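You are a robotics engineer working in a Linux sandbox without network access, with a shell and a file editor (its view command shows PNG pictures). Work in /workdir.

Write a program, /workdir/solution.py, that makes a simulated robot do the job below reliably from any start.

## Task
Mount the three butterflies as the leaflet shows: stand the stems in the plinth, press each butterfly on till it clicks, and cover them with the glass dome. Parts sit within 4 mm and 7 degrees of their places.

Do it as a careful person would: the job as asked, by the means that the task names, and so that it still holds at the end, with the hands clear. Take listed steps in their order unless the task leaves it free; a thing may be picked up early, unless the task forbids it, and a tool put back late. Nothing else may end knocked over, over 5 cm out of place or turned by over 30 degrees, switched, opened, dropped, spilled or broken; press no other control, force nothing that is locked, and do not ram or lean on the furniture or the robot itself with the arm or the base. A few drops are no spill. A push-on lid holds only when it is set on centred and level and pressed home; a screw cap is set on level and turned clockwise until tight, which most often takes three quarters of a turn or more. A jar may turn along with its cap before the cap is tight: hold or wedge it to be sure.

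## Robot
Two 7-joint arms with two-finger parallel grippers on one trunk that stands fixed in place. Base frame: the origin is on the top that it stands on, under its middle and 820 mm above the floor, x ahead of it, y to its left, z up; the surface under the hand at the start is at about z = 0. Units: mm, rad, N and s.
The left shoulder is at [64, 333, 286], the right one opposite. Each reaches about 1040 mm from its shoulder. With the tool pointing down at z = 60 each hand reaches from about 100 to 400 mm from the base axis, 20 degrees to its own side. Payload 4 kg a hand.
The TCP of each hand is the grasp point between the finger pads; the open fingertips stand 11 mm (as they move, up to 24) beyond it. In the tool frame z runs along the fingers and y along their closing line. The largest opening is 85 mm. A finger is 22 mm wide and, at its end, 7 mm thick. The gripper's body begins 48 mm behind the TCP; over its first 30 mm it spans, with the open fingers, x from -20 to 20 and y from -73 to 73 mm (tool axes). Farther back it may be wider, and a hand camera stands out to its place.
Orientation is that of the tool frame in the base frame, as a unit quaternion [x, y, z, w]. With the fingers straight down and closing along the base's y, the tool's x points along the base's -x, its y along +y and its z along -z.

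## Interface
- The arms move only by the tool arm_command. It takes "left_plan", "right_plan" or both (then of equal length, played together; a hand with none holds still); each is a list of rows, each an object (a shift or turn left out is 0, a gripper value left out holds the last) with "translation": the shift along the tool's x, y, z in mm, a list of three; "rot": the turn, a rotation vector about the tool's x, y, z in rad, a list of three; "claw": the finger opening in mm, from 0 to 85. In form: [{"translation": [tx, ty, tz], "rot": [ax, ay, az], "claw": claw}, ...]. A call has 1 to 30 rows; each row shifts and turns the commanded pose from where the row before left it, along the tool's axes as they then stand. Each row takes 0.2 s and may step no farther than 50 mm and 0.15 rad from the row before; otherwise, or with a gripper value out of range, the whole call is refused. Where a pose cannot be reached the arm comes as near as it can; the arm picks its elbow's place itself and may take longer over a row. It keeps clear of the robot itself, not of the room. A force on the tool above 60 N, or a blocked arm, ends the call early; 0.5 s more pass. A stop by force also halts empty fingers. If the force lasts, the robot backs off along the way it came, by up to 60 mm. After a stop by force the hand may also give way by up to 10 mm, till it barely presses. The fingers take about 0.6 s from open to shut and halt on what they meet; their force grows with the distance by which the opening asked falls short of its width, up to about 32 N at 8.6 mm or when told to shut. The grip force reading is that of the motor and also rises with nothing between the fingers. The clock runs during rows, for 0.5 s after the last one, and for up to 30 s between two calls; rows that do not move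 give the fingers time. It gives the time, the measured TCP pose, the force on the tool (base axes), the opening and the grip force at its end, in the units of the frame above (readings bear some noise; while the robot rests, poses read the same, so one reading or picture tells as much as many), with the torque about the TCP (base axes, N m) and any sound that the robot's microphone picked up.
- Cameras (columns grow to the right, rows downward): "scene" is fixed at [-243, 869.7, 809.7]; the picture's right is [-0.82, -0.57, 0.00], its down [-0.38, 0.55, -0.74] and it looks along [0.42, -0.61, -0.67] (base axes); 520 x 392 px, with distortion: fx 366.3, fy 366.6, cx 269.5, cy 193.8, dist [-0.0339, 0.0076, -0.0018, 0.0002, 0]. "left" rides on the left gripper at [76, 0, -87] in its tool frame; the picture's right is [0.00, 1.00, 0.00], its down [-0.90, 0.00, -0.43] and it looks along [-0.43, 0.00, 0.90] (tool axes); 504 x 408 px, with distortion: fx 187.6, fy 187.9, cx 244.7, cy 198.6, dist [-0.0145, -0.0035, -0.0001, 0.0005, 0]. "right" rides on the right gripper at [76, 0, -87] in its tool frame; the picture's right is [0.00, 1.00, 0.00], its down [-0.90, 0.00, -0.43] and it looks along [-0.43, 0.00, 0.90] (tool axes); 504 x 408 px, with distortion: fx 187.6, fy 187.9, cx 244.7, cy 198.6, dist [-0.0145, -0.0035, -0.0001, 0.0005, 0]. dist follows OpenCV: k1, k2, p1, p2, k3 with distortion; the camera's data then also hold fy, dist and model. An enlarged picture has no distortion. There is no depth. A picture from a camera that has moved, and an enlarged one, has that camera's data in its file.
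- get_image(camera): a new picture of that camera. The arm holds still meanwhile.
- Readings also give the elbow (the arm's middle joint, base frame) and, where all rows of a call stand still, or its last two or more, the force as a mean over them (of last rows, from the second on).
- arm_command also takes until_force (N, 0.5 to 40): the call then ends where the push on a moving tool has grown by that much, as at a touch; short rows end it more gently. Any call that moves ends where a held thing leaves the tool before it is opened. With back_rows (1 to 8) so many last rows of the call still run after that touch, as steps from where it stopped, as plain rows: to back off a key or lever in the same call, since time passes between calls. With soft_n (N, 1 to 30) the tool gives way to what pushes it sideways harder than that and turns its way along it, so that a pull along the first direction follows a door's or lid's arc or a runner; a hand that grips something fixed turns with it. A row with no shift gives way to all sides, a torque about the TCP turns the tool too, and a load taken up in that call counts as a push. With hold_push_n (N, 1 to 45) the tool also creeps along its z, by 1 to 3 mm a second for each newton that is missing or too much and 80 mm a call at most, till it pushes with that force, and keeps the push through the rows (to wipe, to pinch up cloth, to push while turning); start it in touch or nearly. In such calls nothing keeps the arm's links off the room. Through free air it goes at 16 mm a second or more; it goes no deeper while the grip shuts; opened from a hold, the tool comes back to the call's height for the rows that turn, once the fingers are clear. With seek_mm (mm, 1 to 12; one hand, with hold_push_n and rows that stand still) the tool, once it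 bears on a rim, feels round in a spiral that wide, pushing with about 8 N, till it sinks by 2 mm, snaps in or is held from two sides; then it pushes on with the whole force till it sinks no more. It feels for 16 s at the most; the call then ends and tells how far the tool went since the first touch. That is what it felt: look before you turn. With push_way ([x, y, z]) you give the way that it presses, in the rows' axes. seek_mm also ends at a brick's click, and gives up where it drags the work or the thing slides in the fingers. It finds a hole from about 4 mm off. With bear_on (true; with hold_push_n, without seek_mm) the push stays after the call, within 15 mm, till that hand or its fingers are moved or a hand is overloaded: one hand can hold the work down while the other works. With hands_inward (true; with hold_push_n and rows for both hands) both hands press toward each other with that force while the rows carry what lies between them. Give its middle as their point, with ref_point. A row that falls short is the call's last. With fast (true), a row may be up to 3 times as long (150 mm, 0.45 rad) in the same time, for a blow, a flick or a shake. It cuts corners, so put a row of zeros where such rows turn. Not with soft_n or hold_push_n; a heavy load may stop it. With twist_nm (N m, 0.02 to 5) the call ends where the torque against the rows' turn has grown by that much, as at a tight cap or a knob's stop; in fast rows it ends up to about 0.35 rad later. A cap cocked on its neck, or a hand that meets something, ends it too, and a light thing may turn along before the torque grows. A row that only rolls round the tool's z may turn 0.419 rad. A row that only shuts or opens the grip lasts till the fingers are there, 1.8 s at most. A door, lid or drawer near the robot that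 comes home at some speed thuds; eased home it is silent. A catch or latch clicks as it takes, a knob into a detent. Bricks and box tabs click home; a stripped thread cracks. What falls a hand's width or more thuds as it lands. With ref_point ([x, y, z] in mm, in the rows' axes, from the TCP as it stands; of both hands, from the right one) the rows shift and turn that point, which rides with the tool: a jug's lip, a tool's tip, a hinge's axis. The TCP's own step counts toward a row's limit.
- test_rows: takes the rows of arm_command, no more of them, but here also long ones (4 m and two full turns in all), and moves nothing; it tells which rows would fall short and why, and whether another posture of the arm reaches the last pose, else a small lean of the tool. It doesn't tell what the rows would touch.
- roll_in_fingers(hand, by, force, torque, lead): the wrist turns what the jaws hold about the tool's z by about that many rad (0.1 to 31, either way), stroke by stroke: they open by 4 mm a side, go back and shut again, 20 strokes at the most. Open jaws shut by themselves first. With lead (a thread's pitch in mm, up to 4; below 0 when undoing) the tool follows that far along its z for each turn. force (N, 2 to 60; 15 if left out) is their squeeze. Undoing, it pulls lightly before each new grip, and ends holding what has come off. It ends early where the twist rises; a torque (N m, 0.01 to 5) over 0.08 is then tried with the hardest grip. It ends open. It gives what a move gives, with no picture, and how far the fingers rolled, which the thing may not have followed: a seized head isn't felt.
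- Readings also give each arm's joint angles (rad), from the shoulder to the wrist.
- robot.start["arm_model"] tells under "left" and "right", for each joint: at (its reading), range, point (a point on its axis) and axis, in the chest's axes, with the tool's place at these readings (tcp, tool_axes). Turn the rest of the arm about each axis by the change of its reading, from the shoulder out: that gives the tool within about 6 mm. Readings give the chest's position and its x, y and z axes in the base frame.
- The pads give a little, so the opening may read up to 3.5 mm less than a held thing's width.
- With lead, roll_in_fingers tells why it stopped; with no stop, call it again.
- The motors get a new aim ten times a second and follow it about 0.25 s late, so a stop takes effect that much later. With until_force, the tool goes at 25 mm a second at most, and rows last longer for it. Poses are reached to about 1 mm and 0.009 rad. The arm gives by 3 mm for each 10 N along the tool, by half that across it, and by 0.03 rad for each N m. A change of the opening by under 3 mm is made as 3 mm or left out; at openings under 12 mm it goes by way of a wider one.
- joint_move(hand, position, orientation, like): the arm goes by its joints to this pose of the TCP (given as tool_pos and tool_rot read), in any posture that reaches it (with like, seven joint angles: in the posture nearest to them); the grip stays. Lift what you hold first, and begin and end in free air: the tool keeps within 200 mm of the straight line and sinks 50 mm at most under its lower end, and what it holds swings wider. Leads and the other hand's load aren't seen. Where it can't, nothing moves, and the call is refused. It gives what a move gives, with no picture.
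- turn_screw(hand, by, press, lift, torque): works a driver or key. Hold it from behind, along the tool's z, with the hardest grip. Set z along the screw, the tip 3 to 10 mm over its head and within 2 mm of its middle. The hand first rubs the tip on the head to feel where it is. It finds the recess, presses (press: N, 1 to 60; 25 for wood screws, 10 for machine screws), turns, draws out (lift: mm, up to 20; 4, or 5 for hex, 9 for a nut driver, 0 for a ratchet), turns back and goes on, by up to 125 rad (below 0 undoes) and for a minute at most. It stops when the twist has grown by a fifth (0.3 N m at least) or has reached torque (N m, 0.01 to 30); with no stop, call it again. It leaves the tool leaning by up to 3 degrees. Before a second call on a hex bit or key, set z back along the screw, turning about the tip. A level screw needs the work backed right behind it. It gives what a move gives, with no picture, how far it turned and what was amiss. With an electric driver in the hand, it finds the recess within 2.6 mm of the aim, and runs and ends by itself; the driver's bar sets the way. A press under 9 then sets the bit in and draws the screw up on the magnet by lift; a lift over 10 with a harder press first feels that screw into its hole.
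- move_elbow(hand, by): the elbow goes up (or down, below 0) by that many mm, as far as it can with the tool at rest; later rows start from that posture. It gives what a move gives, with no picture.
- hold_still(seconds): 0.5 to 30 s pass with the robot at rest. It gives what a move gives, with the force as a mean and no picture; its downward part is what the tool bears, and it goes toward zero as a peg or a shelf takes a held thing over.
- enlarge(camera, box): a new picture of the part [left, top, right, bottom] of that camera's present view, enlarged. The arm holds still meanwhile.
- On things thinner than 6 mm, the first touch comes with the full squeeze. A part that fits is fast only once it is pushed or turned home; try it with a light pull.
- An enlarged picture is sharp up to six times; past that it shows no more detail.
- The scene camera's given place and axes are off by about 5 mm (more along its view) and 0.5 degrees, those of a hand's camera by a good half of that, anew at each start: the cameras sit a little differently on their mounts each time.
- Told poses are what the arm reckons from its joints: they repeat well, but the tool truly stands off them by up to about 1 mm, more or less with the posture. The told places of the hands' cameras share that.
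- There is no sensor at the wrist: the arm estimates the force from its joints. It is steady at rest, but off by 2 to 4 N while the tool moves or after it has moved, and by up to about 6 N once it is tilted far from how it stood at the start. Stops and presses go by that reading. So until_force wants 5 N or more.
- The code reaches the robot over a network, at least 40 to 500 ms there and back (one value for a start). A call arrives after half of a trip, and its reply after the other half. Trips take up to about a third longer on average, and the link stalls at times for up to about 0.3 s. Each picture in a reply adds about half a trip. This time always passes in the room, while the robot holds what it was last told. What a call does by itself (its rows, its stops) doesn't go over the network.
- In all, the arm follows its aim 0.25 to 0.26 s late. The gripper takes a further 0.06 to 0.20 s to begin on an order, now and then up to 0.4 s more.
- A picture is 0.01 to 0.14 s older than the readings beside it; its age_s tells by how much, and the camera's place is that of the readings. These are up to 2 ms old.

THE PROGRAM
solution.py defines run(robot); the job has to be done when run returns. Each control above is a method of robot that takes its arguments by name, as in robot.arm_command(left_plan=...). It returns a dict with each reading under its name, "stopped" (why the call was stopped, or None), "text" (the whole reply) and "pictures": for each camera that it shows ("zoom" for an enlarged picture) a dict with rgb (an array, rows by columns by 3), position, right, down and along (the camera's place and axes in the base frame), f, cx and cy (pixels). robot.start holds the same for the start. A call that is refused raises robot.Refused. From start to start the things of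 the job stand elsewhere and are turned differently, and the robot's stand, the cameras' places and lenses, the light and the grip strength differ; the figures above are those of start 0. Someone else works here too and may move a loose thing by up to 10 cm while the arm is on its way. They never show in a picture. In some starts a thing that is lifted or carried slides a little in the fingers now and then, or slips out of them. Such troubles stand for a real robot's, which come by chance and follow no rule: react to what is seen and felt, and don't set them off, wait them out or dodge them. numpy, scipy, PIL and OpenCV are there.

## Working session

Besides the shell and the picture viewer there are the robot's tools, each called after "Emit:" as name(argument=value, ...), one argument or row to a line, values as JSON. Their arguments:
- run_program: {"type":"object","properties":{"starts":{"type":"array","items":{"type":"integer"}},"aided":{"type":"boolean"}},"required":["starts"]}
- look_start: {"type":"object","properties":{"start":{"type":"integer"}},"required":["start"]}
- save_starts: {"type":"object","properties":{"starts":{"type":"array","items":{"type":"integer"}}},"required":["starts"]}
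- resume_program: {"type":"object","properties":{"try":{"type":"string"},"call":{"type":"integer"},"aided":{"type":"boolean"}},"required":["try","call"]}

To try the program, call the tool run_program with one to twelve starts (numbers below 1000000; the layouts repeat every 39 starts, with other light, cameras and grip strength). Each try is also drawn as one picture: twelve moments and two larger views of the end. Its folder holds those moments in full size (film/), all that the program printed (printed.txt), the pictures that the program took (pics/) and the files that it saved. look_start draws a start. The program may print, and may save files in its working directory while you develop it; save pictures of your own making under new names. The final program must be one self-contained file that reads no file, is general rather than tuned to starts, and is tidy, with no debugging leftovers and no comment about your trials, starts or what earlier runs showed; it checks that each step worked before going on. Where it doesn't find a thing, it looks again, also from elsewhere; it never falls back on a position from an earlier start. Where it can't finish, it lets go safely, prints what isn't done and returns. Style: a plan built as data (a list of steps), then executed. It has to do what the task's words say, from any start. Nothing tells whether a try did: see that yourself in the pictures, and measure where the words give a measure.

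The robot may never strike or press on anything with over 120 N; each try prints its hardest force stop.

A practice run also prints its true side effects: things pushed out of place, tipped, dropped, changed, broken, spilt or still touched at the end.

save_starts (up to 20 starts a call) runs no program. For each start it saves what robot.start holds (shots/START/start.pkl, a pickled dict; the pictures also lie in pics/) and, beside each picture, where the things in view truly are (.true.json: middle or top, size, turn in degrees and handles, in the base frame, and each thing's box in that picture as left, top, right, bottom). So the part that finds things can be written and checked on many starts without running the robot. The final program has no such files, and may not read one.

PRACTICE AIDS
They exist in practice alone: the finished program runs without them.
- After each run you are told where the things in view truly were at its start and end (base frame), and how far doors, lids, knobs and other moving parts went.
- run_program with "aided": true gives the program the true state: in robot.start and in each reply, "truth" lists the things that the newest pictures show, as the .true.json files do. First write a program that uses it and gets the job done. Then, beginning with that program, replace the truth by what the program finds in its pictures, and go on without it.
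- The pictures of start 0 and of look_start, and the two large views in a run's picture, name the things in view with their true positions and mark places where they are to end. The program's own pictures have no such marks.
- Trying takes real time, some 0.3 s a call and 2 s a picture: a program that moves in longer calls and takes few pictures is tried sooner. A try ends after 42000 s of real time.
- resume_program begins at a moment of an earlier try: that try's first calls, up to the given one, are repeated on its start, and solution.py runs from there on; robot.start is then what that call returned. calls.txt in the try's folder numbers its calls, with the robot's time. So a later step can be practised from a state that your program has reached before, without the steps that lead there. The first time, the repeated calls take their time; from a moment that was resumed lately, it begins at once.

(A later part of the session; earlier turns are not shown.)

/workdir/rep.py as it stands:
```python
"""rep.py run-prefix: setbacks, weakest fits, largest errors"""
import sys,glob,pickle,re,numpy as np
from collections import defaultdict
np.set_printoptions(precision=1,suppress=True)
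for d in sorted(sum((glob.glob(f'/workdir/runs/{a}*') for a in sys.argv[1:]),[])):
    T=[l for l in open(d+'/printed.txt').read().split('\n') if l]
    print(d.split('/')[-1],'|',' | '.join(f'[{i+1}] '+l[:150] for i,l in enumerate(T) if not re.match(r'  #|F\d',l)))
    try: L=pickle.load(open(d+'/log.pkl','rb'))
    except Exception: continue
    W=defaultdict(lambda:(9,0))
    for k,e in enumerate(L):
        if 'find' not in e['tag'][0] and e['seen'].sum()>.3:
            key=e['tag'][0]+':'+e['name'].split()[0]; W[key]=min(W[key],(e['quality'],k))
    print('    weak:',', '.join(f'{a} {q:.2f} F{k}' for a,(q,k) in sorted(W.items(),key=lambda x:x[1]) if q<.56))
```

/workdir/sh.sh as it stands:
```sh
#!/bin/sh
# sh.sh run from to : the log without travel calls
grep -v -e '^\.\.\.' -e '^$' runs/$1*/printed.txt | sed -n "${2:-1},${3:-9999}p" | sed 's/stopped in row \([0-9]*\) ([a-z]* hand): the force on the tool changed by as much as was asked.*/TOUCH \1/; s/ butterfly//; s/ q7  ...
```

Emit:
run_program(
  starts=[40,41,43,45,46,47,48,49,50,54],
  aided=true,
)

```text
start 40: the program ran to its end; ended at 826 s after 597 calls; force stops 0; side effects: none; picture: runs/019_start40/film.png
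truly, at the start (base frame, mm): long brass stem middle [315.0, -203.0, 65.0], turned -90.0 degrees; medium brass stem middle [239.0, -203.0, 50.0], turned -90.0 degrees; short brass stem middle [347.0, -207.0, 31.0], turned -157.0 degrees; glass dome middle [290.0, -67.0, 98.0], turned 92.0 degrees; blue enamel butterfly middle [201.0, -394.0, 15.0], turned 38.0 degrees; orange enamel butterfly middle [297.0, -421.0, 38.0], turned -90.0 degrees; yellow enamel butterfly middle [255.0, -421.0, 38.0], turned -90.0 degrees; wax warmer plug middle [618.0, 50.0, 260.0], turned -90.0 degrees; perfume bottle middle [543.0, -467.0, 517.0], turned -98.0 degrees; perfume bottle middle [539.0, -533.0, 515.0], turned -92.0 degrees; nail lamp plug middle [618.0, -150.0, 260.0], turned -90.0 degrees; perfume bottle middle [524.0, -603.0, 510.0], turned -91.0 degrees; battery charger plug middle [618.0, -505.0, 260.0], turned -90.0 degrees; ring box middle [550.0, -371.0, 497.0], turned -88.0 degrees; curling wand plug middle [618.0, -440.0, 260.0], turned -90.0 degrees; ring box lid middle [549.0, -371.0, 519.0], turned to -0.0 degrees (shut 0.0, open 115.0)
truly, at the end (base frame, mm): long brass stem middle [295.0, -306.0, 67.0], turned -89.0 degrees; medium brass stem middle [264.0, -287.0, 52.0], turned -119.0 degrees; short brass stem middle [265.0, -325.0, 37.0], turned -85.0 degrees; glass dome middle [290.0, -67.0, 98.0], turned 92.0 degrees; blue enamel butterfly middle [201.0, -394.0, 15.0], turned 38.0 degrees; orange enamel butterfly middle [278.0, -418.0, 18.0], turned 16.0 degrees; yellow enamel butterfly middle [265.0, -325.0, 71.0], turned -90.0 degrees; display plinth middle [275.0, -306.0, 21.0], turned -90.0 degrees; curling wand switch middle [235.0, -530.0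, 44.0], turned to -0.0 degrees (shut 0.0, open 50.0); butterfly parts board middle [275.0, -250.0, 13.0], turned -90.0 degrees; rechargeable cell middle [340.0, -531.0, 8.0], turned -70.0 degrees; curling wand middle [240.0, -630.0, 18.0], turned -90.0 degrees; hair dryer switch middle [313.0, 263.0, 48.0], turned to -0.0 degrees (shut 0.0, open 50.0); nail lamp button middle [505.0, -275.0, 109.0], slid to -0.0 (shut 0.0, open 3.0); roller heater lid middle [484.0, 215.0, 102.0], turned to -0.0 degrees (shut 0.0, open 95.0); hair dryer middle [295.0, 230.0, 36.0], turned -90.0 degrees
truly, parts that move: ring box lid turns from 0 (shut) to 115 (open) degrees: -0 at the start, -0 to -0 on the way, -0 at the end; wax heat dial turns from 0 (shut) to 140 (open) degrees: 0 at the start, 0 to 0 on the way, 0 at the end; curling wand switch turns from 0 (shut) to 50 (open) degrees: -0 at the start, -0 to -0 on the way, -0 at the end; lavender oil bottle pump slides from 0 (shut) to 14 (open) mm: -0 at the start, -0 to -0 on the way, -0 at the end; nail lamp button slides from 0 (shut) to 3 (open) mm: -0 at the start, -0 to -0 on the way, -0 at the end; hair dryer switch turns from 0 (shut) to 50 (open) degrees: -0 at the start, -0 to -0 on the way, -0 at the end; roller heater lid turns from 0 (shut) to 95 (open) degrees: -0 at the start, -0 to -0 on the way, -0 at the end; roller heater switch turns from 0 (shut) to 50 (open) degrees: -0 at the start, -0 to -0 on the way, -0 at the end

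start 41: the program ran to its end; ended at 635 s after 363 calls; force stops 0; side effects: none; picture: runs/019_start41/film.png
truly, at the start (base frame, mm): long brass stem middle [315.0, -203.0, 65.0], turned -90.0 degrees; medium brass stem middle [239.0, -203.0, 50.0], turned -90.0 degrees; short brass stem middle [354.0, -208.0, 31.0], turned -144.0 degrees; glass dome middle [292.0, -83.0, 98.0], turned 178.0 degrees; blue enamel butterfly middle [197.0, -405.0, 13.0], turned -98.0 degrees; orange enamel butterfly middle [297.0, -421.0, 38.0], turned -90.0 degrees; yellow enamel butterfly middle [255.0, -421.0, 38.0], turned -90.0 degrees; nail lamp plug middle [618.0, -150.0, 260.0], turned -90.0 degrees; wax warmer plug middle [618.0, 50.0, 260.0], turned -90.0 degrees; perfume bottle middle [524.0, -603.0, 510.0], turned -91.0 degrees; perfume bottle middle [539.0, -533.0, 515.0], turned -92.0 degrees; oil diffuser plug middle [618.0, -640.0, 260.0], turned -90.0 degrees; battery charger plug middle [618.0, -505.0, 260.0], turned -90.0 degrees; lavender oil bottle pump middle [349.0, -715.0, 157.0], slid to -0.0 (shut 0.0, open 14.0); perfume bottle middle [543.0, -467.0, 517.0], turned -98.0 degrees; curling wand plug middle [618.0, -440.0, 260.0], turned -90.0 degrees
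truly, at the end (base frame, mm): long brass stem middle [296.0, -306.0, 67.0], turned -91.0 degrees; medium brass stem middle [264.0, -287.0, 52.0], turned -120.0 degrees; short brass stem middle [264.0, -325.0, 37.0], turned -66.0 degrees; glass dome middle [292.0, -83.0, 98.0], turned 178.0 degrees; blue enamel butterfly middle [196.0, -405.0, 13.0], turned -98.0 degrees; orange enamel butterfly middle [264.0, -288.0, 101.0], turned 90.0 degrees; yellow enamel butterfly middle [264.0, -325.0, 71.0], turned -90.0 degrees; lavender oil bottle pump middle [349.0, -715.0, 157.0], slid to -0.0 (shut 0.0, open 14.0); hair dryer switch middle [313.0, 263.0, 48.0], turned to -0.0 degrees (shut 0.0, open 50.0); roller heater lid middle [484.0, 215.0, 102.0], turned to -0.0 degrees (shut 0.0, open 95.0); hair dryer middle [295.0, 230.0, 36.0], turned -90.0 degrees; curling wand switch middle [235.0, -530.0, 44.0], turned to -0.0 degrees (shut 0.0, open 50.0); lavender oil bottle middle [355.0, -715.0, 67.0], turned -90.0 degrees; curling wand middle [240.0, -630.0, 18.0], turned -90.0 degrees; roller heater switch middle [415.0, 140.0, 28.0], turned to -0.0 degrees (shut 0.0, open 50.0); oil diffuser lid middle [490.0, -700.0, 108.0], turned to -0.0 degrees (shut 0.0, open 100.0)
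truly, parts that move: lavender oil bottle pump slides from 0 (shut) to 14 (open) mm: -0 at the start, -0 to -0 on the way, -0 at the end; oil diffuser lid turns from 0 (shut) to 100 (open) degrees: -0 at the start, -0 to -0 on the way, -0 at the end; wax heat dial turns from 0 (shut) to 140 (open) degrees: 0 at the start, 0 to 0 on the way, 0 at the end; curling wand switch turns from 0 (shut) to 50 (open) degrees: -0 at the start, -0 to -0 on the way, -0 at the end; ring box lid turns from 0 (shut) to 115 (open) degrees: -0 at the start, -0 to -0 on the way, -0 at the end; nail lamp button slides from 0 (shut) to 3 (open) mm: -0 at the start, -0 to -0 on the way, -0 at the end; hair dryer switch turns from 0 (shut) to 50 (open) degrees: -0 at the start, -0 to -0 on the way, -0 at the end; roller heater lid turns from 0 (shut) to 95 (open) degrees: -0 at the start, -0 to -0 on the way, -0 at the end

start 43: the program ran to its end; ended at 565 s after 302 calls; force stops 0; side effects: none; picture: runs/019_start43/film.png
truly, at the start (base frame, mm): long brass stem middle [315.0, -203.0, 65.0], turned -90.0 degrees; medium brass stem middle [239.0, -203.0, 50.0], turned -90.0 degrees; short brass stem middle [352.0, -161.0, 31.0], turned -133.0 degrees; glass dome middle [264.0, -33.0, 96.0], turned -145.0 degrees; blue enamel butterfly middle [213.0, -421.0, 38.0], turned -90.0 degrees; orange enamel butterfly middle [297.0, -421.0, 38.0], turned -90.0 degrees; yellow enamel butterfly middle [255.0, -421.0, 38.0], turned -90.0 degrees; oil diffuser plug middle [618.0, -640.0, 260.0], turned -90.0 degrees; lavender oil bottle pump middle [349.0, -715.0, 157.0], slid to -0.0 (shut 0.0, open 14.0); wax warmer plug middle [618.0, 50.0, 260.0], turned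 -90.0 degrees; battery charger plug middle [618.0, -505.0, 260.0], turned -90.0 degrees; oil diffuser lid middle [490.0, -700.0, 108.0], turned to -0.0 degrees (shut 0.0, open 100.0); perfume bottle middle [524.0, -603.0, 510.0], turned -91.0 degrees; nail lamp plug middle [618.0, -150.0, 260.0], turned -90.0 degrees; curling wand plug middle [618.0, -440.0, 260.0], turned -90.0 degrees; perfume bottle middle [539.0, -533.0, 515.0], turned -92.0 degrees
truly, at the end (base frame, mm): long brass stem middle [297.0, -307.0, 67.0], turned -90.0 degrees; medium brass stem middle [264.0, -287.0, 52.0], turned -121.0 degrees; short brass stem middle [264.0, -324.0, 37.0], turned -58.0 degrees; glass dome middle [275.0, -306.0, 114.0], turned -146.0 degrees; blue enamel butterfly middle [297.0, -307.0, 131.0], turned -90.0 degrees; orange enamel butterfly middle [264.0, -287.0, 101.0], turned 89.0 degrees; yellow enamel butterfly middle [264.0, -324.0, 71.0], turned -90.0 degrees; lavender oil bottle pump middle [349.0, -715.0, 157.0], slid to -0.0 (shut 0.0, open 14.0); hair dryer switch middle [313.0, 263.0, 48.0], turned to -0.0 degrees (shut 0.0, open 50.0); roller heater lid middle [484.0, 215.0, 102.0], turned to -0.0 degrees (shut 0.0, open 95.0); hair dryer middle [295.0, 230.0, 36.0], turned -90.0 degrees; lavender oil bottle middle [355.0, -715.0, 67.0], turned -90.0 degrees; curling wand switch middle [235.0, -530.0, 44.0], turned to -0.0 degrees (shut 0.0, open 50.0); perfume bottle middle [524.0, -603.0, 510.0], turned -91.0 degrees; curling wand middle [240.0, -630.0, 18.0], turned -90.0 degrees; oil diffuser lid middle [490.0, -700.0, 108.0], turned to -0.0 degrees (shut 0.0, open 100.0)
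truly, parts that move: lavender oil bottle pump slides from 0 (shut) to 14 (open) mm: -0 at the start, -0 to -0 on the way, -0 at the end; oil diffuser lid turns from 0 (shut) to 100 (open) degrees: -0 at the start, -0 to -0 on the way, -0 at the end; wax heat dial turns from 0 (shut) to 140 (open) degrees: 0 at the start, 0 to 0 on the way, 0 at the end; curling wand switch turns from 0 (shut) to 50 (open) degrees: -0 at the start, -0 to -0 on the way, -0 at the end; ring box lid turns from 0 (shut) to 115 (open) degrees: -0 at the start, -0 to -0 on the way, -0 at the end; nail lamp button slides from 0 (shut) to 3 (open) mm: -0 at the start, -0 to -0 on the way, -0 at the end; hair dryer switch turns from 0 (shut) to 50 (open) degrees: -0 at the start, -0 to -0 on the way, -0 at the end; roller heater lid turns from 0 (shut) to 95 (open) degrees: -0 at the start, -0 to -0 on the way, -0 at the end

start 45: the program ran to its end; ended at 583 s after 334 calls; force stops 0; side effects: none; picture: runs/019_start45/film.png
truly, at the start (base frame, mm): long brass stem middle [315.0, -203.0, 65.0], turned -90.0 degrees; medium brass stem middle [239.0, -203.0, 50.0], turned -90.0 degrees; short brass stem middle [346.0, -54.0, 31.0], turned -60.0 degrees; glass dome middle [217.0, -62.0, 96.0], turned 45.0 degrees; blue enamel butterfly middle [363.0, -174.0, 10.0], turned -82.0 degrees; orange enamel butterfly middle [297.0, -421.0, 38.0], turned -90.0 degrees; yellow enamel butterfly middle [188.0, -334.0, 11.0], turned 96.0 degrees; curling wand plug middle [618.0, -440.0, 260.0], turned -90.0 degrees; battery charger plug middle [618.0, -505.0, 260.0], turned -90.0 degrees; toothbrush charger plug middle [618.0, -350.0, 260.0], turned -90.0 degrees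; curling wand cord middle [500.0, -446.0, 49.0]; wax heat dial middle [387.0, -10.0, 40.0], turned to 0.0 degrees (shut 0.0, open 140.0); battery charger cord middle [600.0, -489.0, 86.0]; sprung minus contact middle [465.0, -540.0, 24.0], slid to -0.0 (shut 0.0, open 4.0); nail lamp button middle [505.0, -275.0, 109.0], slid to -0.0 (shut 0.0, open 3.0); nail lamp plug middle [618.0, -150.0, 260.0], turned -90.0 degrees
truly, at the end (base frame, mm): long brass stem middle [296.0, -305.0, 67.0], turned -90.0 degrees; medium brass stem middle [264.0, -288.0, 52.0], turned -120.0 degrees; short brass stem middle [265.0, -323.0, 37.0], turned -1.0 degrees; glass dome middle [277.0, -305.0, 114.0], turned 46.0 degrees; blue enamel butterfly middle [296.0, -305.0, 131.0], turned -90.0 degrees; orange enamel butterfly middle [264.0, -288.0, 101.0], turned -91.0 degrees; yellow enamel butterfly middle [265.0, -323.0, 71.0], turned 90.0 degrees; lavender oil bottle pump middle [349.0, -715.0, 157.0], slid to -0.0 (shut 0.0, open 14.0); hair dryer switch middle [313.0, 263.0, 48.0], turned to -0.0 degrees (shut 0.0, open 50.0); roller heater lid middle [484.0, 215.0, 102.0], turned to -0.0 degrees (shut 0.0, open 95.0); hair dryer middle [295.0, 230.0, 36.0], turned -90.0 degrees; curling wand switch middle [235.0, -530.0, 44.0], turned to -0.0 degrees (shut 0.0, open 50.0); lavender oil bottle middle [355.0, -715.0, 67.0], turned -90.0 degrees; curling wand middle [240.0, -630.0, 18.0], turned -90.0 degrees; roller heater switch middle [415.0, 140.0, 28.0], turned to -0.0 degrees (shut 0.0, open 50.0); oil diffuser lid middle [490.0, -700.0, 108.0], turned to -0.0 degrees (shut 0.0, open 100.0)
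truly, parts that move: wax heat dial turns from 0 (shut) to 140 (open) degrees: 0 at the start, 0 to 0 on the way, 0 at the end; sprung minus contact slides from 0 (shut) to 4 (open) mm: -0 at the start, -0 to -0 on the way, -0 at the end; nail lamp button slides from 0 (shut) to 3 (open) mm: -0 at the start, -0 to -0 on the way, -0 at the end; curling wand switch turns from 0 (shut) to 50 (open) degrees: -0 at the start, -0 to -0 on the way, -0 at the end; lavender oil bottle pump slides from 0 (shut) to 14 (open) mm: -0 at the start, -0 to -0 on the way, -0 at the end; oil diffuser lid turns from 0 (shut) to 100 (open) degrees: -0 at the start, -0 to -0 on the way, -0 at the end; make-up lamp switch turns from 0 (shut) to 50 (open) degrees: 50 at the start, 50 to 50 on the way, 50 at the end; hair dryer switch turns from 0 (shut) to 50 (open) degrees: -0 at the start, -0 to -0 on the way, -0 at the end

start 46: the program ran to its end; ended at 621 s after 369 calls; force stops 0; side effects: none; picture: runs/019_start46/film.png
truly, at the start (base frame, mm): long brass stem middle [365.0, -203.0, 65.0], turned -90.0 degrees; medium brass stem middle [289.0, -203.0, 50.0], turned -90.0 degrees; short brass stem middle [274.0, -34.0, 23.0], turned -90.0 degrees; glass dome middle [359.0, -88.0, 98.0], turned -9.0 degrees; blue enamel butterfly middle [242.0, -437.0, 12.0], turned -2.0 degrees; orange enamel butterfly middle [347.0, -421.0, 38.0], turned -90.0 degrees; yellow enamel butterfly middle [305.0, -421.0, 38.0], turned -90.0 degrees; nail lamp plug middle [668.0, -150.0, 260.0], turned -90.0 degrees; wax warmer plug middle [668.0, 50.0, 260.0], turned -90.0 degrees; lavender oil bottle pump middle [399.0, -715.0, 157.0], slid to -0.0 (shut 0.0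, open 14.0); oil diffuser plug middle [668.0, -640.0, 260.0], turned -90.0 degrees; oil diffuser lid middle [540.0, -700.0, 108.0], turned to -0.0 degrees (shut 0.0, open 100.0); nail lamp cord middle [653.0, -142.0, 81.0]; perfume bottle middle [589.0, -533.0, 515.0], turned -92.0 degrees; battery charger plug middle [668.0, -505.0, 260.0], turned -90.0 degrees; wax warmer middle [525.0, -10.0, 38.0], turned -90.0 degrees
truly, at the end (base frame, mm): long brass stem middle [348.0, -304.0, 67.0], turned -90.0 degrees; medium brass stem middle [315.0, -288.0, 52.0], turned -106.0 degrees; short brass stem middle [274.0, -34.0, 23.0], turned -90.0 degrees; glass dome middle [359.0, -88.0, 98.0], turned -9.0 degrees; blue enamel butterfly middle [242.0, -437.0, 12.0], turned -2.0 degrees; orange enamel butterfly middle [347.0, -421.0, 38.0], turned -90.0 degrees; yellow enamel butterfly middle [305.0, -421.0, 38.0], turned -90.0 degrees; lavender oil bottle pump middle [399.0, -715.0, 157.0], slid to -0.0 (shut 0.0, open 14.0); hair dryer switch middle [363.0, 263.0, 48.0], turned to -0.0 degrees (shut 0.0, open 50.0); roller heater lid middle [534.0, 215.0, 102.0], turned to -0.0 degrees (shut 0.0, open 95.0); hair dryer middle [345.0, 230.0, 36.0], turned -90.0 degrees; curling wand switch middle [285.0, -530.0, 44.0], turned to -0.0 degrees (shut 0.0, open 50.0); lavender oil bottle middle [405.0, -715.0, 67.0], turned -90.0 degrees; curling wand middle [290.0, -630.0, 18.0], turned -90.0 degrees; roller heater switch middle [465.0, 140.0, 28.0], turned to -0.0 degrees (shut 0.0, open 50.0); oil diffuser lid middle [540.0, -700.0, 108.0], turned to -0.0 degrees (shut 0.0, open 100.0)
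truly, parts that move: lavender oil bottle pump slides from 0 (shut) to 14 (open) mm: -0 at the start, -0 to -0 on the way, -0 at the end; oil diffuser lid turns from 0 (shut) to 100 (open) degrees: -0 at the start, -0 to -0 on the way, -0 at the end; wax heat dial turns from 0 (shut) to 140 (open) degrees: 0 at the start, 0 to 0 on the way, 0 at the end; curling wand switch turns from 0 (shut) to 50 (open) degrees: -0 at the start, -0 to -0 on the way, -0 at the end; nail lamp button slides from 0 (shut) to 3 (open) mm: -0 at the start, -0 to -0 on the way, -0 at the end; hair dryer switch turns from 0 (shut) to 50 (open) degrees: -0 at the start, -0 to -0 on the way, -0 at the end; roller heater lid turns from 0 (shut) to 95 (open) degrees: -0 at the start, -0 to -0 on the way, -0 at the end; roller heater switch turns from 0 (shut) to 50 (open) degrees: -0 at the start, -0 to -0 on the way, -0 at the end

start 47: the program ran to its end; ended at 675 s after 357 calls; force stops 0; side effects: none; picture: runs/019_start47/film.png
truly, at the start (base frame, mm): long brass stem middle [365.0, -153.0, 65.0], turned -90.0 degrees; medium brass stem middle [289.0, -153.0, 50.0], turned -90.0 degrees; short brass stem middle [327.0, -153.0, 35.0], turned -90.0 degrees; glass dome middle [249.0, -26.0, 96.0], turned -102.0 degrees; blue enamel butterfly middle [244.0, -368.0, 14.0], turned -52.0 degrees; orange enamel butterfly middle [347.0, -371.0, 38.0], turned -90.0 degrees; yellow enamel butterfly middle [305.0, -371.0, 38.0], turned -90.0 degrees; nail lamp plug middle [668.0, -100.0, 260.0], turned -90.0 degrees; battery charger plug middle [668.0, -455.0, 260.0], turned -90.0 degrees; curling wand plug middle [668.0, -390.0, 260.0], turned -90.0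 degrees; nail lamp button middle [555.0, -225.0, 109.0], slid to -0.0 (shut 0.0, open 3.0); lavender oil bottle pump middle [399.0, -665.0, 157.0], slid to -0.0 (shut 0.0, open 14.0); perfume bottle middle [589.0, -483.0, 515.0], turned -92.0 degrees; nail lamp middle [535.0, -170.0, 53.0], turned -90.0 degrees; perfume bottle middle [593.0, -416.0, 517.0], turned -98.0 degrees; curling wand cord middle [550.0, -396.0, 49.0]
truly, at the end (base frame, mm): long brass stem middle [347.0, -255.0, 67.0], turned -90.0 degrees; medium brass stem middle [314.0, -237.0, 52.0], turned -95.0 degrees; short brass stem middle [315.0, -273.0, 37.0], turned -45.0 degrees; glass dome middle [325.0, -256.0, 114.0], turned -104.0 degrees; blue enamel butterfly middle [347.0, -255.0, 131.0], turned 90.0 degrees; orange enamel butterfly middle [314.0, -237.0, 101.0], turned -91.0 degrees; yellow enamel butterfly middle [315.0, -273.0, 71.0], turned -90.0 degrees; lavender oil bottle pump middle [399.0, -665.0, 157.0], slid to -0.0 (shut 0.0, open 14.0); hair dryer switch middle [363.0, 313.0, 48.0], turned to -0.0 degrees (shut 0.0, open 50.0); roller heater lid middle [534.0, 265.0, 102.0], turned to -0.0 degrees (shut 0.0, open 95.0); hair dryer middle [345.0, 280.0, 36.0], turned -90.0 degrees; curling wand switch middle [285.0, -480.0, 44.0], turned to -0.0 degrees (shut 0.0, open 50.0); lavender oil bottle middle [405.0, -665.0, 67.0], turned -90.0 degrees; perfume bottle middle [574.0, -553.0, 510.0], turned -91.0 degrees; curling wand middle [290.0, -580.0, 18.0], turned -90.0 degrees; roller heater switch middle [465.0, 190.0, 28.0], turned to -0.0 degrees (shut 0.0, open 50.0)
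truly, parts that move: nail lamp button slides from 0 (shut) to 3 (open) mm: -0 at the start, -0 to -0 on the way, -0 at the end; lavender oil bottle pump slides from 0 (shut) to 14 (open) mm: -0 at the start, -0 to -0 on the way, -0 at the end; oil diffuser lid turns from 0 (shut) to 100 (open) degrees: -0 at the start, -0 to -0 on the way, -0 at the end; curling wand switch turns from 0 (shut) to 50 (open) degrees: -0 at the start, -0 to -0 on the way, -0 at the end; wax heat dial turns from 0 (shut) to 140 (open) degrees: 0 at the start, 0 to 0 on the way, 0 at the end; hair dryer switch turns from 0 (shut) to 50 (open) degrees: -0 at the start, -0 to -0 on the way, -0 at the end; roller heater lid turns from 0 (shut) to 95 (open) degrees: -0 at the start, -0 to -0 on the way, -0 at the end; roller heater switch turns from 0 (shut) to 50 (open) degrees: -0 at the start, -0 to -0 on the way, -0 at the end

start 48: the program ran to its end; ended at 643 s after 329 calls; force stops 0; side effects: none; picture: runs/019_start48/film.png
truly, at the start (base frame, mm): long brass stem middle [365.0, -203.0, 65.0], turned -90.0 degrees; medium brass stem middle [289.0, -203.0, 50.0], turned -90.0 degrees; short brass stem middle [256.0, -182.0, 31.0], turned 75.0 degrees; glass dome middle [298.0, -74.0, 98.0], turned -166.0 degrees; blue enamel butterfly middle [250.0, -439.0, 14.0], turned -119.0 degrees; orange enamel butterfly middle [347.0, -421.0, 38.0], turned -90.0 degrees; yellow enamel butterfly middle [305.0, -421.0, 38.0], turned -90.0 degrees; battery charger plug middle [668.0, -505.0, 260.0], turned -90.0 degrees; oil diffuser plug middle [668.0, -640.0, 260.0], turned -90.0 degrees; perfume bottle middle [589.0, -533.0, 515.0], turned -92.0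 degrees; curling wand plug middle [668.0, -440.0, 260.0], turned -90.0 degrees; wax warmer plug middle [668.0, 50.0, 260.0], turned -90.0 degrees; lavender oil bottle pump middle [399.0, -715.0, 157.0], slid to -0.0 (shut 0.0, open 14.0); perfume bottle middle [593.0, -467.0, 517.0], turned -98.0 degrees; oil diffuser lid middle [540.0, -700.0, 108.0], turned to -0.0 degrees (shut 0.0, open 100.0); nail lamp plug middle [668.0, -150.0, 260.0], turned -90.0 degrees
truly, at the end (base frame, mm): long brass stem middle [345.0, -306.0, 67.0], turned -89.0 degrees; medium brass stem middle [315.0, -288.0, 52.0], turned -105.0 degrees; short brass stem middle [315.0, -324.0, 37.0], turned 30.0 degrees; glass dome middle [325.0, -306.0, 114.0], turned -167.0 degrees; blue enamel butterfly middle [345.0, -306.0, 131.0], turned 89.0 degrees; orange enamel butterfly middle [315.0, -288.0, 101.0], turned 90.0 degrees; yellow enamel butterfly middle [315.0, -324.0, 71.0], turned -89.0 degrees; lavender oil bottle pump middle [399.0, -715.0, 157.0], slid to -0.0 (shut 0.0, open 14.0); hair dryer switch middle [363.0, 263.0, 48.0], turned to -0.0 degrees (shut 0.0, open 50.0); roller heater lid middle [534.0, 215.0, 102.0], turned to -0.0 degrees (shut 0.0, open 95.0); hair dryer middle [345.0, 230.0, 36.0], turned -90.0 degrees; lavender oil bottle middle [405.0, -715.0, 67.0], turned -90.0 degrees; curling wand switch middle [285.0, -530.0, 44.0], turned to -0.0 degrees (shut 0.0, open 50.0); perfume bottle middle [574.0, -603.0, 510.0], turned -91.0 degrees; curling wand middle [290.0, -630.0, 18.0], turned -90.0 degrees; roller heater switch middle [465.0, 140.0, 28.0], turned to -0.0 degrees (shut 0.0, open 50.0)
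truly, parts that move: lavender oil bottle pump slides from 0 (shut) to 14 (open) mm: -0 at the start, -0 to -0 on the way, -0 at the end; oil diffuser lid turns from 0 (shut) to 100 (open) degrees: -0 at the start, -0 to -0 on the way, -0 at the end; wax heat dial turns from 0 (shut) to 140 (open) degrees: 0 at the start, 0 to 0 on the way, 0 at the end; curling wand switch turns from 0 (shut) to 50 (open) degrees: -0 at the start, -0 to -0 on the way, -0 at the end; nail lamp button slides from 0 (shut) to 3 (open) mm: -0 at the start, -0 to -0 on the way, -0 at the end; hair dryer switch turns from 0 (shut) to 50 (open) degrees: -0 at the start, -0 to -0 on the way, -0 at the end; roller heater lid turns from 0 (shut) to 95 (open) degrees: -0 at the start, -0 to -0 on the way, -0 at the end; roller heater switch turns from 0 (shut) to 50 (open) degrees: -0 at the start, -0 to -0 on the way, -0 at the end

start 49: the program ran to its end; ended at 650 s after 342 calls; force stops 0; side effects: none; picture: runs/019_start49/film.png
truly, at the start (base frame, mm): long brass stem middle [365.0, -153.0, 65.0], turned -90.0 degrees; medium brass stem middle [289.0, -153.0, 50.0], turned -90.0 degrees; short brass stem middle [256.0, -159.0, 31.0], turned -17.0 degrees; glass dome middle [355.0, -55.0, 98.0], turned 121.0 degrees; blue enamel butterfly middle [242.0, -85.0, 13.0], turned 70.0 degrees; orange enamel butterfly middle [347.0, -371.0, 38.0], turned -90.0 degrees; yellow enamel butterfly middle [305.0, -371.0, 38.0], turned -90.0 degrees; perfume bottle middle [574.0, -553.0, 510.0], turned -91.0 degrees; battery charger plug middle [668.0, -455.0, 260.0], turned -90.0 degrees; oil diffuser plug middle [668.0, -590.0, 260.0], turned -90.0 degrees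; perfume bottle middle [589.0, -483.0, 515.0], turned -92.0 degrees; lavender oil bottle pump middle [399.0, -665.0, 157.0], slid to -0.0 (shut 0.0, open 14.0); curling wand plug middle [668.0, -390.0, 260.0], turned -90.0 degrees; perfume bottle middle [593.0, -417.0, 517.0], turned -98.0 degrees; nail lamp plug middle [668.0, -100.0, 260.0], turned -90.0 degrees; oil diffuser lid middle [540.0, -650.0, 108.0], turned to -0.0 degrees (shut 0.0, open 100.0)
truly, at the end (base frame, mm): long brass stem middle [346.0, -256.0, 67.0], turned -120.0 degrees; medium brass stem middle [314.0, -238.0, 52.0], turned -135.0 degrees; short brass stem middle [314.0, -274.0, 37.0], turned 58.0 degrees; glass dome middle [326.0, -256.0, 114.0], turned 121.0 degrees; blue enamel butterfly middle [346.0, -256.0, 131.0], turned -90.0 degrees; orange enamel butterfly middle [314.0, -238.0, 101.0], turned 89.0 degrees; yellow enamel butterfly middle [314.0, -274.0, 71.0], turned -90.0 degrees; lavender oil bottle pump middle [399.0, -665.0, 157.0], slid to -0.0 (shut 0.0, open 14.0); hair dryer switch middle [363.0, 313.0, 48.0], turned to -0.0 degrees (shut 0.0, open 50.0); roller heater lid middle [534.0, 265.0, 102.0], turned to -0.0 degrees (shut 0.0, open 95.0); hair dryer middle [345.0, 280.0, 36.0], turned -90.0 degrees; curling wand switch middle [285.0, -480.0, 44.0], turned to -0.0 degrees (shut 0.0, open 50.0); lavender oil bottle middle [405.0, -665.0, 67.0], turned -90.0 degrees; perfume bottle middle [574.0, -553.0, 510.0], turned -91.0 degrees; curling wand middle [290.0, -580.0, 18.0], turned -90.0 degrees; roller heater switch middle [465.0, 190.0, 28.0], turned to -0.0 degrees (shut 0.0, open 50.0)
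truly, parts that move: lavender oil bottle pump slides from 0 (shut) to 14 (open) mm: -0 at the start, -0 to -0 on the way, -0 at the end; oil diffuser lid turns from 0 (shut) to 100 (open) degrees: -0 at the start, -0 to -0 on the way, -0 at the end; curling wand switch turns from 0 (shut) to 50 (open) degrees: -0 at the start, -0 to -0 on the way, -0 at the end; wax heat dial turns from 0 (shut) to 140 (open) degrees: 0 at the start, 0 to 0 on the way, 0 at the end; hair dryer switch turns from 0 (shut) to 50 (open) degrees: -0 at the start, -0 to -0 on the way, -0 at the end; roller heater lid turns from 0 (shut) to 95 (open) degrees: -0 at the start, -0 to -0 on the way, -0 at the end; roller heater switch turns from 0 (shut) to 50 (open) degrees: -0 at the start, -0 to -0 on the way, -0 at the end; nail lamp button slides from 0 (shut) to 3 (open) mm: -0 at the start, -0 to -0 on the way, -0 at the end

start 50: the program ran to its end; ended at 545 s after 336 calls; force stops 0; side effects: none; picture: runs/019_start50/film.png
truly, at the start (base frame, mm): long brass stem middle [315.0, -203.0, 65.0], turned -90.0 degrees; medium brass stem middle [239.0, -203.0, 50.0], turned -90.0 degrees; short brass stem middle [305.0, -28.0, 23.0], turned 153.0 degrees; glass dome middle [213.0, -118.0, 98.0], turned -5.0 degrees; blue enamel butterfly middle [194.0, -203.0, 13.0], turned 0.0 degrees; orange enamel butterfly middle [297.0, -421.0, 38.0], turned -90.0 degrees; yellow enamel butterfly middle [255.0, -421.0, 38.0], turned -90.0 degrees; nail lamp plug middle [618.0, -150.0, 260.0], turned -90.0 degrees; wax warmer plug middle [618.0, 50.0, 260.0], turned -90.0 degrees; make-up lamp switch middle [618.0, -240.0, 375.0], turned to 50.0 degrees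 (shut 0.0, open 50.0); battery charger plug middle [618.0, -505.0, 260.0], turned -90.0 degrees; curling wand plug middle [618.0, -440.0, 260.0], turned -90.0 degrees; toothbrush charger plug middle [618.0, -350.0, 260.0], turned -90.0 degrees; oil diffuser plug middle [618.0, -640.0, 260.0], turned -90.0 degrees; nail lamp cord middle [603.0, -142.0, 81.0]; lavender oil bottle pump middle [349.0, -715.0, 157.0], slid to -0.0 (shut 0.0, open 14.0)
truly, at the end (base frame, mm): long brass stem middle [296.0, -306.0, 67.0], turned -89.0 degrees; medium brass stem middle [264.0, -287.0, 52.0], turned 135.0 degrees; short brass stem middle [305.0, -28.0, 23.0], turned 153.0 degrees; glass dome middle [213.0, -118.0, 98.0], turned -5.0 degrees; blue enamel butterfly middle [194.0, -203.0, 13.0], turned 0.0 degrees; orange enamel butterfly middle [297.0, -421.0, 38.0], turned -90.0 degrees; yellow enamel butterfly middle [255.0, -421.0, 38.0], turned -90.0 degrees; lavender oil bottle pump middle [349.0, -715.0, 157.0], slid to -0.0 (shut 0.0, open 14.0); hair dryer switch middle [313.0, 263.0, 48.0], turned to -0.0 degrees (shut 0.0, open 50.0); roller heater lid middle [484.0, 215.0, 102.0], turned to -0.0 degrees (shut 0.0, open 95.0); hair dryer middle [295.0, 230.0, 36.0], turned -90.0 degrees; curling wand switch middle [235.0, -530.0, 44.0], turned to -0.0 degrees (shut 0.0, open 50.0); lavender oil bottle middle [355.0, -715.0, 67.0], turned -90.0 degrees; curling wand middle [240.0, -630.0, 18.0], turned -90.0 degrees; roller heater switch middle [415.0, 140.0, 28.0], turned to -0.0 degrees (shut 0.0, open 50.0); oil diffuser lid middle [490.0, -700.0, 108.0], turned to -0.0 degrees (shut 0.0, open 100.0)
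truly, parts that move: make-up lamp switch turns from 0 (shut) to 50 (open) degrees: 50 at the start, 50 to 50 on the way, 50 at the end; lavender oil bottle pump slides from 0 (shut) to 14 (open) mm: -0 at the start, -0 to -0 on the way, -0 at the end; wax heat dial turns from 0 (shut) to 140 (open) degrees: 0 at the start, 0 to 0 on the way, 0 at the end; curling wand switch turns from 0 (shut) to 50 (open) degrees: -0 at the start, -0 to -0 on the way, -0 at the end; oil diffuser lid turns from 0 (shut) to 100 (open) degrees: -0 at the start, -0 to -0 on the way, -0 at the end; nail lamp button slides from 0 (shut) to 3 (open) mm: -0 at the start, -0 to -0 on the way, -0 at the end; hair dryer switch turns from 0 (shut) to 50 (open) degrees: -0 at the start, -0 to -0 on the way, -0 at the end; roller heater lid turns from 0 (shut) to 95 (open) degrees: -0 at the start, -0 to -0 on the way, -0 at the end

start 54: the program ran to its end; ended at 594 s after 313 calls; force stops 0; side effects: none; picture: runs/019_start54/film.png
truly, at the start (base frame, mm): long brass stem middle [315.0, -203.0, 65.0], turned -90.0 degrees; medium brass stem middle [239.0, -203.0, 50.0], turned -90.0 degrees; short brass stem middle [325.0, -94.0, 31.0], turned 125.0 degrees; glass dome middle [215.0, -28.0, 95.0], turned -84.0 degrees; blue enamel butterfly middle [213.0, -421.0, 38.0], turned -90.0 degrees; orange enamel butterfly middle [364.0, -310.0, 12.0], turned 95.0 degrees; yellow enamel butterfly middle [255.0, -421.0, 38.0], turned -90.0 degrees; battery charger plug middle [618.0, -505.0, 260.0], turned -90.0 degrees; perfume bottle middle [539.0, -533.0, 515.0], turned -92.0 degrees; perfume bottle middle [543.0, -467.0, 517.0], turned -98.0 degrees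; curling wand plug middle [618.0, -440.0, 260.0], turned -90.0 degrees; oil diffuser plug middle [618.0, -640.0, 260.0], turned -90.0 degrees; ring box middle [550.0, -371.0, 497.0], turned -88.0 degrees; perfume bottle middle [618.0, -456.0, 511.0], turned -92.0 degrees; ring box lid middle [549.0, -371.0, 519.0], turned to -0.0 degrees (shut 0.0, open 115.0); perfume bottle middle [618.0, -398.0, 519.0], turned -91.0 degrees
truly, at the end (base frame, mm): long brass stem middle [297.0, -307.0, 67.0], turned -91.0 degrees; medium brass stem middle [265.0, -288.0, 52.0], turned -120.0 degrees; short brass stem middle [264.0, -324.0, 37.0], turned -158.0 degrees; glass dome middle [276.0, -307.0, 114.0], turned -85.0 degrees; blue enamel butterfly middle [297.0, -307.0, 131.0], turned -89.0 degrees; orange enamel butterfly middle [265.0, -288.0, 101.0], turned 89.0 degrees; yellow enamel butterfly middle [264.0, -324.0, 71.0], turned -91.0 degrees; lavender oil bottle pump middle [349.0, -715.0, 157.0], slid to -0.0 (shut 0.0, open 14.0); hair dryer switch middle [313.0, 263.0, 48.0], turned to -0.0 degrees (shut 0.0, open 50.0); roller heater lid middle [484.0, 215.0, 102.0], turned to -0.0 degrees (shut 0.0, open 95.0); hair dryer middle [295.0, 230.0, 36.0], turned -90.0 degrees; lavender oil bottle middle [355.0, -715.0, 67.0], turned -90.0 degrees; curling wand switch middle [235.0, -530.0, 44.0], turned to -0.0 degrees (shut 0.0, open 50.0); perfume bottle middle [524.0, -603.0, 510.0], turned -91.0 degrees; curling wand middle [240.0, -630.0, 18.0], turned -90.0 degrees; roller heater switch middle [415.0, 140.0, 28.0], turned to -0.0 degrees (shut 0.0, open 50.0)
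truly, parts that move: ring box lid turns from 0 (shut) to 115 (open) degrees: -0 at the start, -0 to -0 on the way, -0 at the end; wax heat dial turns from 0 (shut) to 140 (open) degrees: 0 at the start, 0 to 0 on the way, 0 at the end; curling wand switch turns from 0 (shut) to 50 (open) degrees: -0 at the start, -0 to -0 on the way, -0 at the end; lavender oil bottle pump slides from 0 (shut) to 14 (open) mm: -0 at the start, -0 to -0 on the way, -0 at the end; oil diffuser lid turns from 0 (shut) to 100 (open) degrees: -0 at the start, -0 to -0 on the way, -0 at the end; nail lamp button slides from 0 (shut) to 3 (open) mm: -0 at the start, -0 to -0 on the way, -0 at the end; hair dryer switch turns from 0 (shut) to 50 (open) degrees: -0 at the start, -0 to -0 on the way, -0 at the end; roller heater lid turns from 0 (shut) to 95 (open) degrees: -0 at the start, -0 to -0 on the way, -0 at the end
```

```bash
cd /workdir; python3 rep.py 019
```

```text
019_start40 | [412] Setback: the orange butterfly does not slide into place | [441] Setback: the left hand finds no place to watch from | [468] Setback: the left hand finds no place to watch from | [495] Setback: the left hand finds no place to watch from | [530] Setback: the left hand finds no place to watch from | [557] Setback: the left hand finds no place to watch from | [584] Setback: the left hand finds no place to watch from | [600] Not mounted: orange butterfly, blue butterfly, dome | [601] cpu 189 pics 277
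    weak: 
019_start41 | [244] Setback: neither hand can get at the blue butterfly | [265] Setback: neither hand can get at the blue butterfly | [285] Setback: neither hand can get at the blue butterfly | [305] Setback: neither hand can get at the blue butterfly | [325] Setback: neither hand can get at the blue butterfly | [345] Setback: neither hand can get at the blue butterfly | [365] Setback: neither hand can get at the blue butterfly | [370] Not mounted: blue butterfly, dome | [371] cpu 142 pics 196
    weak: 
019_start43 | [321] The butterflies are mounted and covered. | [322] cpu 88 pics 123
    weak: review:short 0.42 F167, review:blue 0.55 F164
019_start45 | [353] The butterflies are mounted and covered. | [354] cpu 128 pics 130
    weak: review:blue 0.53 F190, review:short 0.54 F193
019_start46 | [78] Setback: cannot find the short stem | [126] Setback: cannot find the short stem | [232] Setback: the short stem is not where it was | [274] Setback: cannot find the short stem | [326] Setback: cannot find the short stem | [359] Setback: the short stem is not where it was | [392] Setback: the short stem is not where it was | [397] Not mounted: short stem, yellow butterfly, orange butterfly, blue butterfly, dome | [398] cpu 273 pics 263
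    weak: take:short 0.22 F486
019_start47 | [295] Setback: stopped in row 7 (right hand): the held thing left the tool; the commanded pose is now the measured one | [369] The butterflies are mounted and covered. | [370] cpu 168 pics 147
    weak: review:blue 0.53 F198, review:medium 0.54 F202
019_start48 | [350] The butterflies are mounted and covered. | [351] cpu 151 pics 130
    weak: 
019_start49 | [25] Setback: cannot find the dome | [370] The butterflies are mounted and covered. | [371] cpu 167 pics 146
    weak: review:short 0.44 F246, review:orange 0.55 F244
019_start50 | [139] Setback: the short stem is not where it was | [164] Setback: the short stem is not where it was | [189] Setback: the short stem is not where it was | [214] Setback: the short stem is not where it was | [239] Setback: the short stem is not where it was | [264] Setback: the short stem is not where it was | [289] Setback: the short stem is not where it was | [294] Not mounted: short stem, yellow butterfly, orange butterfly, blue butterfly, dome | [295] cpu 128 pics 217
    weak: take:short 0.28 F173
019_start54 | [337] The butterflies are mounted and covered. | [338] cpu 132 pics 125
    weak: review:short 0.39 F186
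```

```bash
cd /workdir && ./sh.sh 019_start50 1 165 | grep 'short' | cut -c1-190 | head -20; echo; ./sh.sh 019_start46 1 240 | grep -e 'short' -e Setb| awk '$0~/Setb/ || $0~/q 0.[5-9]/ || /take/' | head -20; ./sh.sh 019_start49 1 25 | grep -e dome
```

```text
F67 find short stem [ 240.9 -203.4 13.7] tilt 2.2 yaw -0.1 q 0.42 sh [0.25 0.25 0.61 0.59] seen [0.88 0.88 0.84 0.84] pics [20, 21, 22, 23] moved 1.8 err [ -64.9 -175. 13.1] tilt 0
F69 find short stem [ 314.8 -201.6 12.6] tilt 1.8 yaw -0.1 q 0.49 sh [0.44 0.45 0.55 0.53] seen [0.85 0.85 0.84 0.84] pics [20, 21, 22, 23] moved 0.3 err [ 9.9 -174.3 12.1] tilt 0
F72 find short stem [ 314.9 -202.2 12.5] tilt 0.4 yaw -0.1 q 0.63 sh [0.62 0.64] seen [0.87 0.83] pics [30, 31] moved 0.1 err [ 10. -174.3 12. ] tilt 0
F74 find short stem [ 239.6 -202.5 13. ] tilt 0.6 yaw -0.0 q 0.56 sh [0.46 0.66] seen [0.88 0.82] pics [32, 33] moved 1.1 err [ -65.6 -174.5 12.5] tilt 0
F78 find short stem [ 325.7 -280.1 11.3] tilt 5.1 yaw 0.0 q 0.32 sh [0.35 0.35 0.29 0.29] seen [0.82 0.82 0.91 0.91] pics [20, 21, 22, 23] moved 1.5 err [ 20.5 -254.1 10.7] tilt 0
F80 find short stem [304.7 -27. 9. ] tilt 2.0 yaw 0.0 q 0.50 sh [0. 0.73 0. 0.28] seen [0. 1. 0. 1.] pics [20, 21, 22, 23] moved 1.9 err [-1. 0.8 8.5] tilt 0
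F83 find short stem [ 235.5 -119.6 11.2] tilt 9.1 yaw -0.0 q 0.32 sh [0.46 0.46 0.08 0.09] seen [1. 1. 0.29 1. ] pics [20, 21, 22, 23] moved 1.2 err [-69.6 -88.1 10.4] tilt 0
F84 find short stem [ 223.9 -421.8 10.8] tilt 6.6 yaw -0.1 q 0.36 sh [0.12 0. 0.6 0. ] seen [1. 0. 1. 0.] pics [20, 21, 22, 23] moved 1.0 err [ -78.6 -394.4 10.1] tilt 0
F85 find short stem [ 299.1 -420.1 10. ] tilt 12.5 yaw -0.6 q 0.42 sh [0.22 0. 0.56 0. ] seen [0.69 0. 1. 0. ] pics [20, 21, 22, 23] moved 3.9 err [ -1.6 -394.5 9. ] tilt 0
F86 find short stem [ 263.9 -422.6 11.3] tilt 0.6 yaw -0.0 q 0.40 sh [0.3 0. 0.5 0. ] seen [0.97 0. 1. 0. ] pics [20, 21, 22, 23] moved 1.3 err [ -41.3 -394.6 10.8] tilt 0
F89 find short stem [307.6 -38.2 10.9] tilt 1.5 yaw -0.0 q 0.37 sh [0. 0.06 0. 0.68] seen [0. 1. 0. 1.] pics [20, 21, 22, 23] moved 1.0 err [ 2.7 -10.8 10.4] tilt 0
F92 find short stem [304.4 -27. 8.6] tilt 0.7 yaw 0.0 q 0.56 sh [0.86 0.26] seen [1. 1.] pics [34, 35] moved 0.4 err [-0.8 0.9 8.1] tilt 0
F119 take short stem [306. -27.5 8.7] tilt 1.6 yaw 0.0 q 0.32 sh [0.32 0. ] seen [1. 0.] pics [65, 66] moved 1.3 err [0.4 0.4 8.2] tilt 0
Setback: the short stem is not where it was
F144 find short stem [304.4 -26.8 8.2] tilt 0.8 yaw 0.0 q 0.56 sh [0.87 0.26] seen [1. 1.] pics [87, 88] moved 0.4 err [-0.9 1.1 7.7] tilt 0
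F146 take short stem [305.8 -27.6 8.4] tilt 1.3 yaw -0.0 q 0.30 sh [0.3 0. ] seen [1. 0.] pics [90, 91] moved 1.3 err [0.2 0.4 7.9] tilt 0
Setback: the short stem is not where it was

F68 find short stem [ 287.4 -202. 12.8] tilt 1.8 yaw 0.0 q 0.53 sh [0.42 0.54 0.59 0.59] seen [0.87 0.87 0.83 0.83] pics [20, 21, 22, 23] moved 0.8 err [ 14.1 -168.2 12.3] tilt 0
F70 find short stem [ 363.3 -200.8 12.8] tilt 2.9 yaw 0.0 q 0.51 sh [0.51 0.51 0.53 0.5 ] seen [0.85 0.85 0.84 0.84] pics [20, 21, 22, 23] moved 0.9 err [ 90. -167.8 12.3] tilt 0
F73 find short stem [ 288.1 -202. 12.7] tilt 0.1 yaw 0.0 q 0.64 sh [0.65 0.64] seen [0.88 0.82] pics [30, 31] moved 0.2 err [ 14.1 -168. 12.2] tilt 0
F75 find short stem [ 363.8 -201.6 12.7] tilt 0.9 yaw 0.1 q 0.63 sh [0.65 0.62] seen [0.87 0.84] pics [32, 33] moved 0.1 err [ 90.1 -167.8 12.2] tilt 0
Setback: cannot find the short stem
F168 find short stem [ 409.2 -525.1 6.4] tilt 81.9 yaw -170.6 q 0.50 sh [0.56 0. 0. 0.45 0. 0. ] seen [1. 0. 0. 1. 0. 0.] pics [50, 51, 52, 53, 54, 55] moved 4.5 err [ 113.2 -494.7 -13.4] tilt 0
F179 find short stem [ 409.6 -523.7 7. ] tilt 89.9 yaw -160.2 q 0.51 sh [0.57 0. 0. 0.44 0. 0. ] seen [1. 0. 0. 1. 0. 0.] pics [50, 51, 52, 53, 54, 55] moved 5.2 err [ 114.4 -497.3 -16. ] tilt 0
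Setback: cannot find the short stem
F218 find short stem [ 316.2 -322.3 6.6] tilt 1.2 yaw 0.1 q 0.64 sh [0. 0. 0. 0.65 0.63 0. ] seen [0. 0. 0. 0.77 0.77 0. ] pics [86, 87, 88, 89, 90, 91] moved 7.6 err [ 41.7 -288.3 6.1] tilt 0
F235 find short stem [ 315.8 -323. 4.5] tilt 2.1 yaw -0.0 q 0.66 sh [0. 0. 0. 0.67 0.66 0. ] seen [0. 0. 0. 0.71 0.71 0. ] pics [86, 87, 88, 89, 90, 91] moved 5.6 err [ 41. -288.9 4. ] tilt 0
F236 find short stem [ 269.2 -414.1 9.9] tilt 9.0 yaw 0.4 q 0.75 sh [0. 0. 0. 0.77 0.73 0. ] seen [0. 0. 0. 1. 1. 0.] pics [86, 87, 88, 89, 90, 91] moved 3.4 err [ -2.3 -377.7 9.1] tilt 0
F239 find short stem [ 348.9 -302.8 3.5] tilt 7.8 yaw 0.2 q 0.68 sh [0. 0. 0. 0.66 0.69 0. ] seen [0. 0. 0. 0.72 0.72 0. ] pics [86, 87, 88, 89, 90, 91] moved 6.8 err [ 72.3 -270.4 2.8] tilt 0
F240 find short stem [ 316. -286.6 2.4] tilt 3.6 yaw -0.0 q 0.72 sh [0. 0. 0. 0.72 0.72 0.73] seen [0. 0. 0. 0.72 0.72 0.72] pics [86, 87, 88, 89, 90, 91] moved 7.7 err [ 40.6 -252.5 1.9] tilt 0
F241 find short stem [ 315.7 -323. 4.4] tilt 2.0 yaw -0.0 q 0.66 sh [0. 0. 0. 0.66 0.66 0. ] seen [0. 0. 0. 0.71 0.71 0. ] pics [86, 87, 88, 89, 90, 91] moved 5.6 err [ 40.9 -288.9 3.9] tilt 0
F248 find short stem [ 268.7 -414.2 10.4] tilt 9.2 yaw 0.3 q 0.79 sh [0. 0.79] seen [0. 1.] pics [104, 105] moved 0.6 err [ -2.6 -377.8 9.6] tilt 0
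F275 take short stem [ 269.6 -416.1 10.4] tilt 6.7 yaw 0.0 q 0.24 sh [0. 0.24] seen [0. 0.9] pics [135, 136] moved 3.0 err [ -2.1 -380.8 9.7] tilt 0
Setback: the short stem is not where it was
F29 find dome [374.4 -54.8 4.8] tilt 7.9 yaw -180.0 q 0.47 sh [0.44 0.55] seen [0.6 0.28] pics [0, 1] moved 1.9 err [ 7.1 -0. -4.6] tilt 0
F30 find dome [353. -54.3 5. ] tilt 0.6 yaw 0.0 q 0.66 sh [0.66 0. ] seen [0.36 0. ] pics [0, 1] moved 1.4 err [-1.2 1.3 -3.5] tilt 0
F31 find dome [ 368.3 -459.4 7.2] tilt 10.8 yaw -90.1 q 0.34 sh [0.5 0.23] seen [0.66 1. ] pics [0, 1] moved 1.1 err [ 11.8 -421.2 -2.9] tilt 0
F33 find dome [ 314.9 -262.4 4. ] tilt 6.8 yaw 45.4 q 0.32 sh [0.27 0.37] seen [0.36 0.39] pics [0, 1] moved 2.9 err [ -37.4 -197.1 -5.2] tilt 0
F35 find dome [ 370.8 -464. 3.3] tilt 6.8 yaw 44.5 q 0.33 sh [0.42 0.26] seen [0.65 1. ] pics [0, 1] moved 5.0 err [ 25. -414.3 -5.9] tilt 0
F37 find dome [354.3 -54.9 4.6] tilt 1.1 yaw 0.0 q 0.85 sh [0.86 0.82] seen [0.35 0.07] pics [6, 7] moved 1.4 err [-0.1 1.8 -4. ] tilt 0
F38 find dome [375.2 -55.9 4.3] tilt 10.0 yaw 179.7 q 0.36 sh [0.33 0.43] seen [0.58 0.28] pics [8, 9] moved 0.7 err [ 4.8 1.9 -5.6] tilt 0
Setback: cannot find the dome
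```

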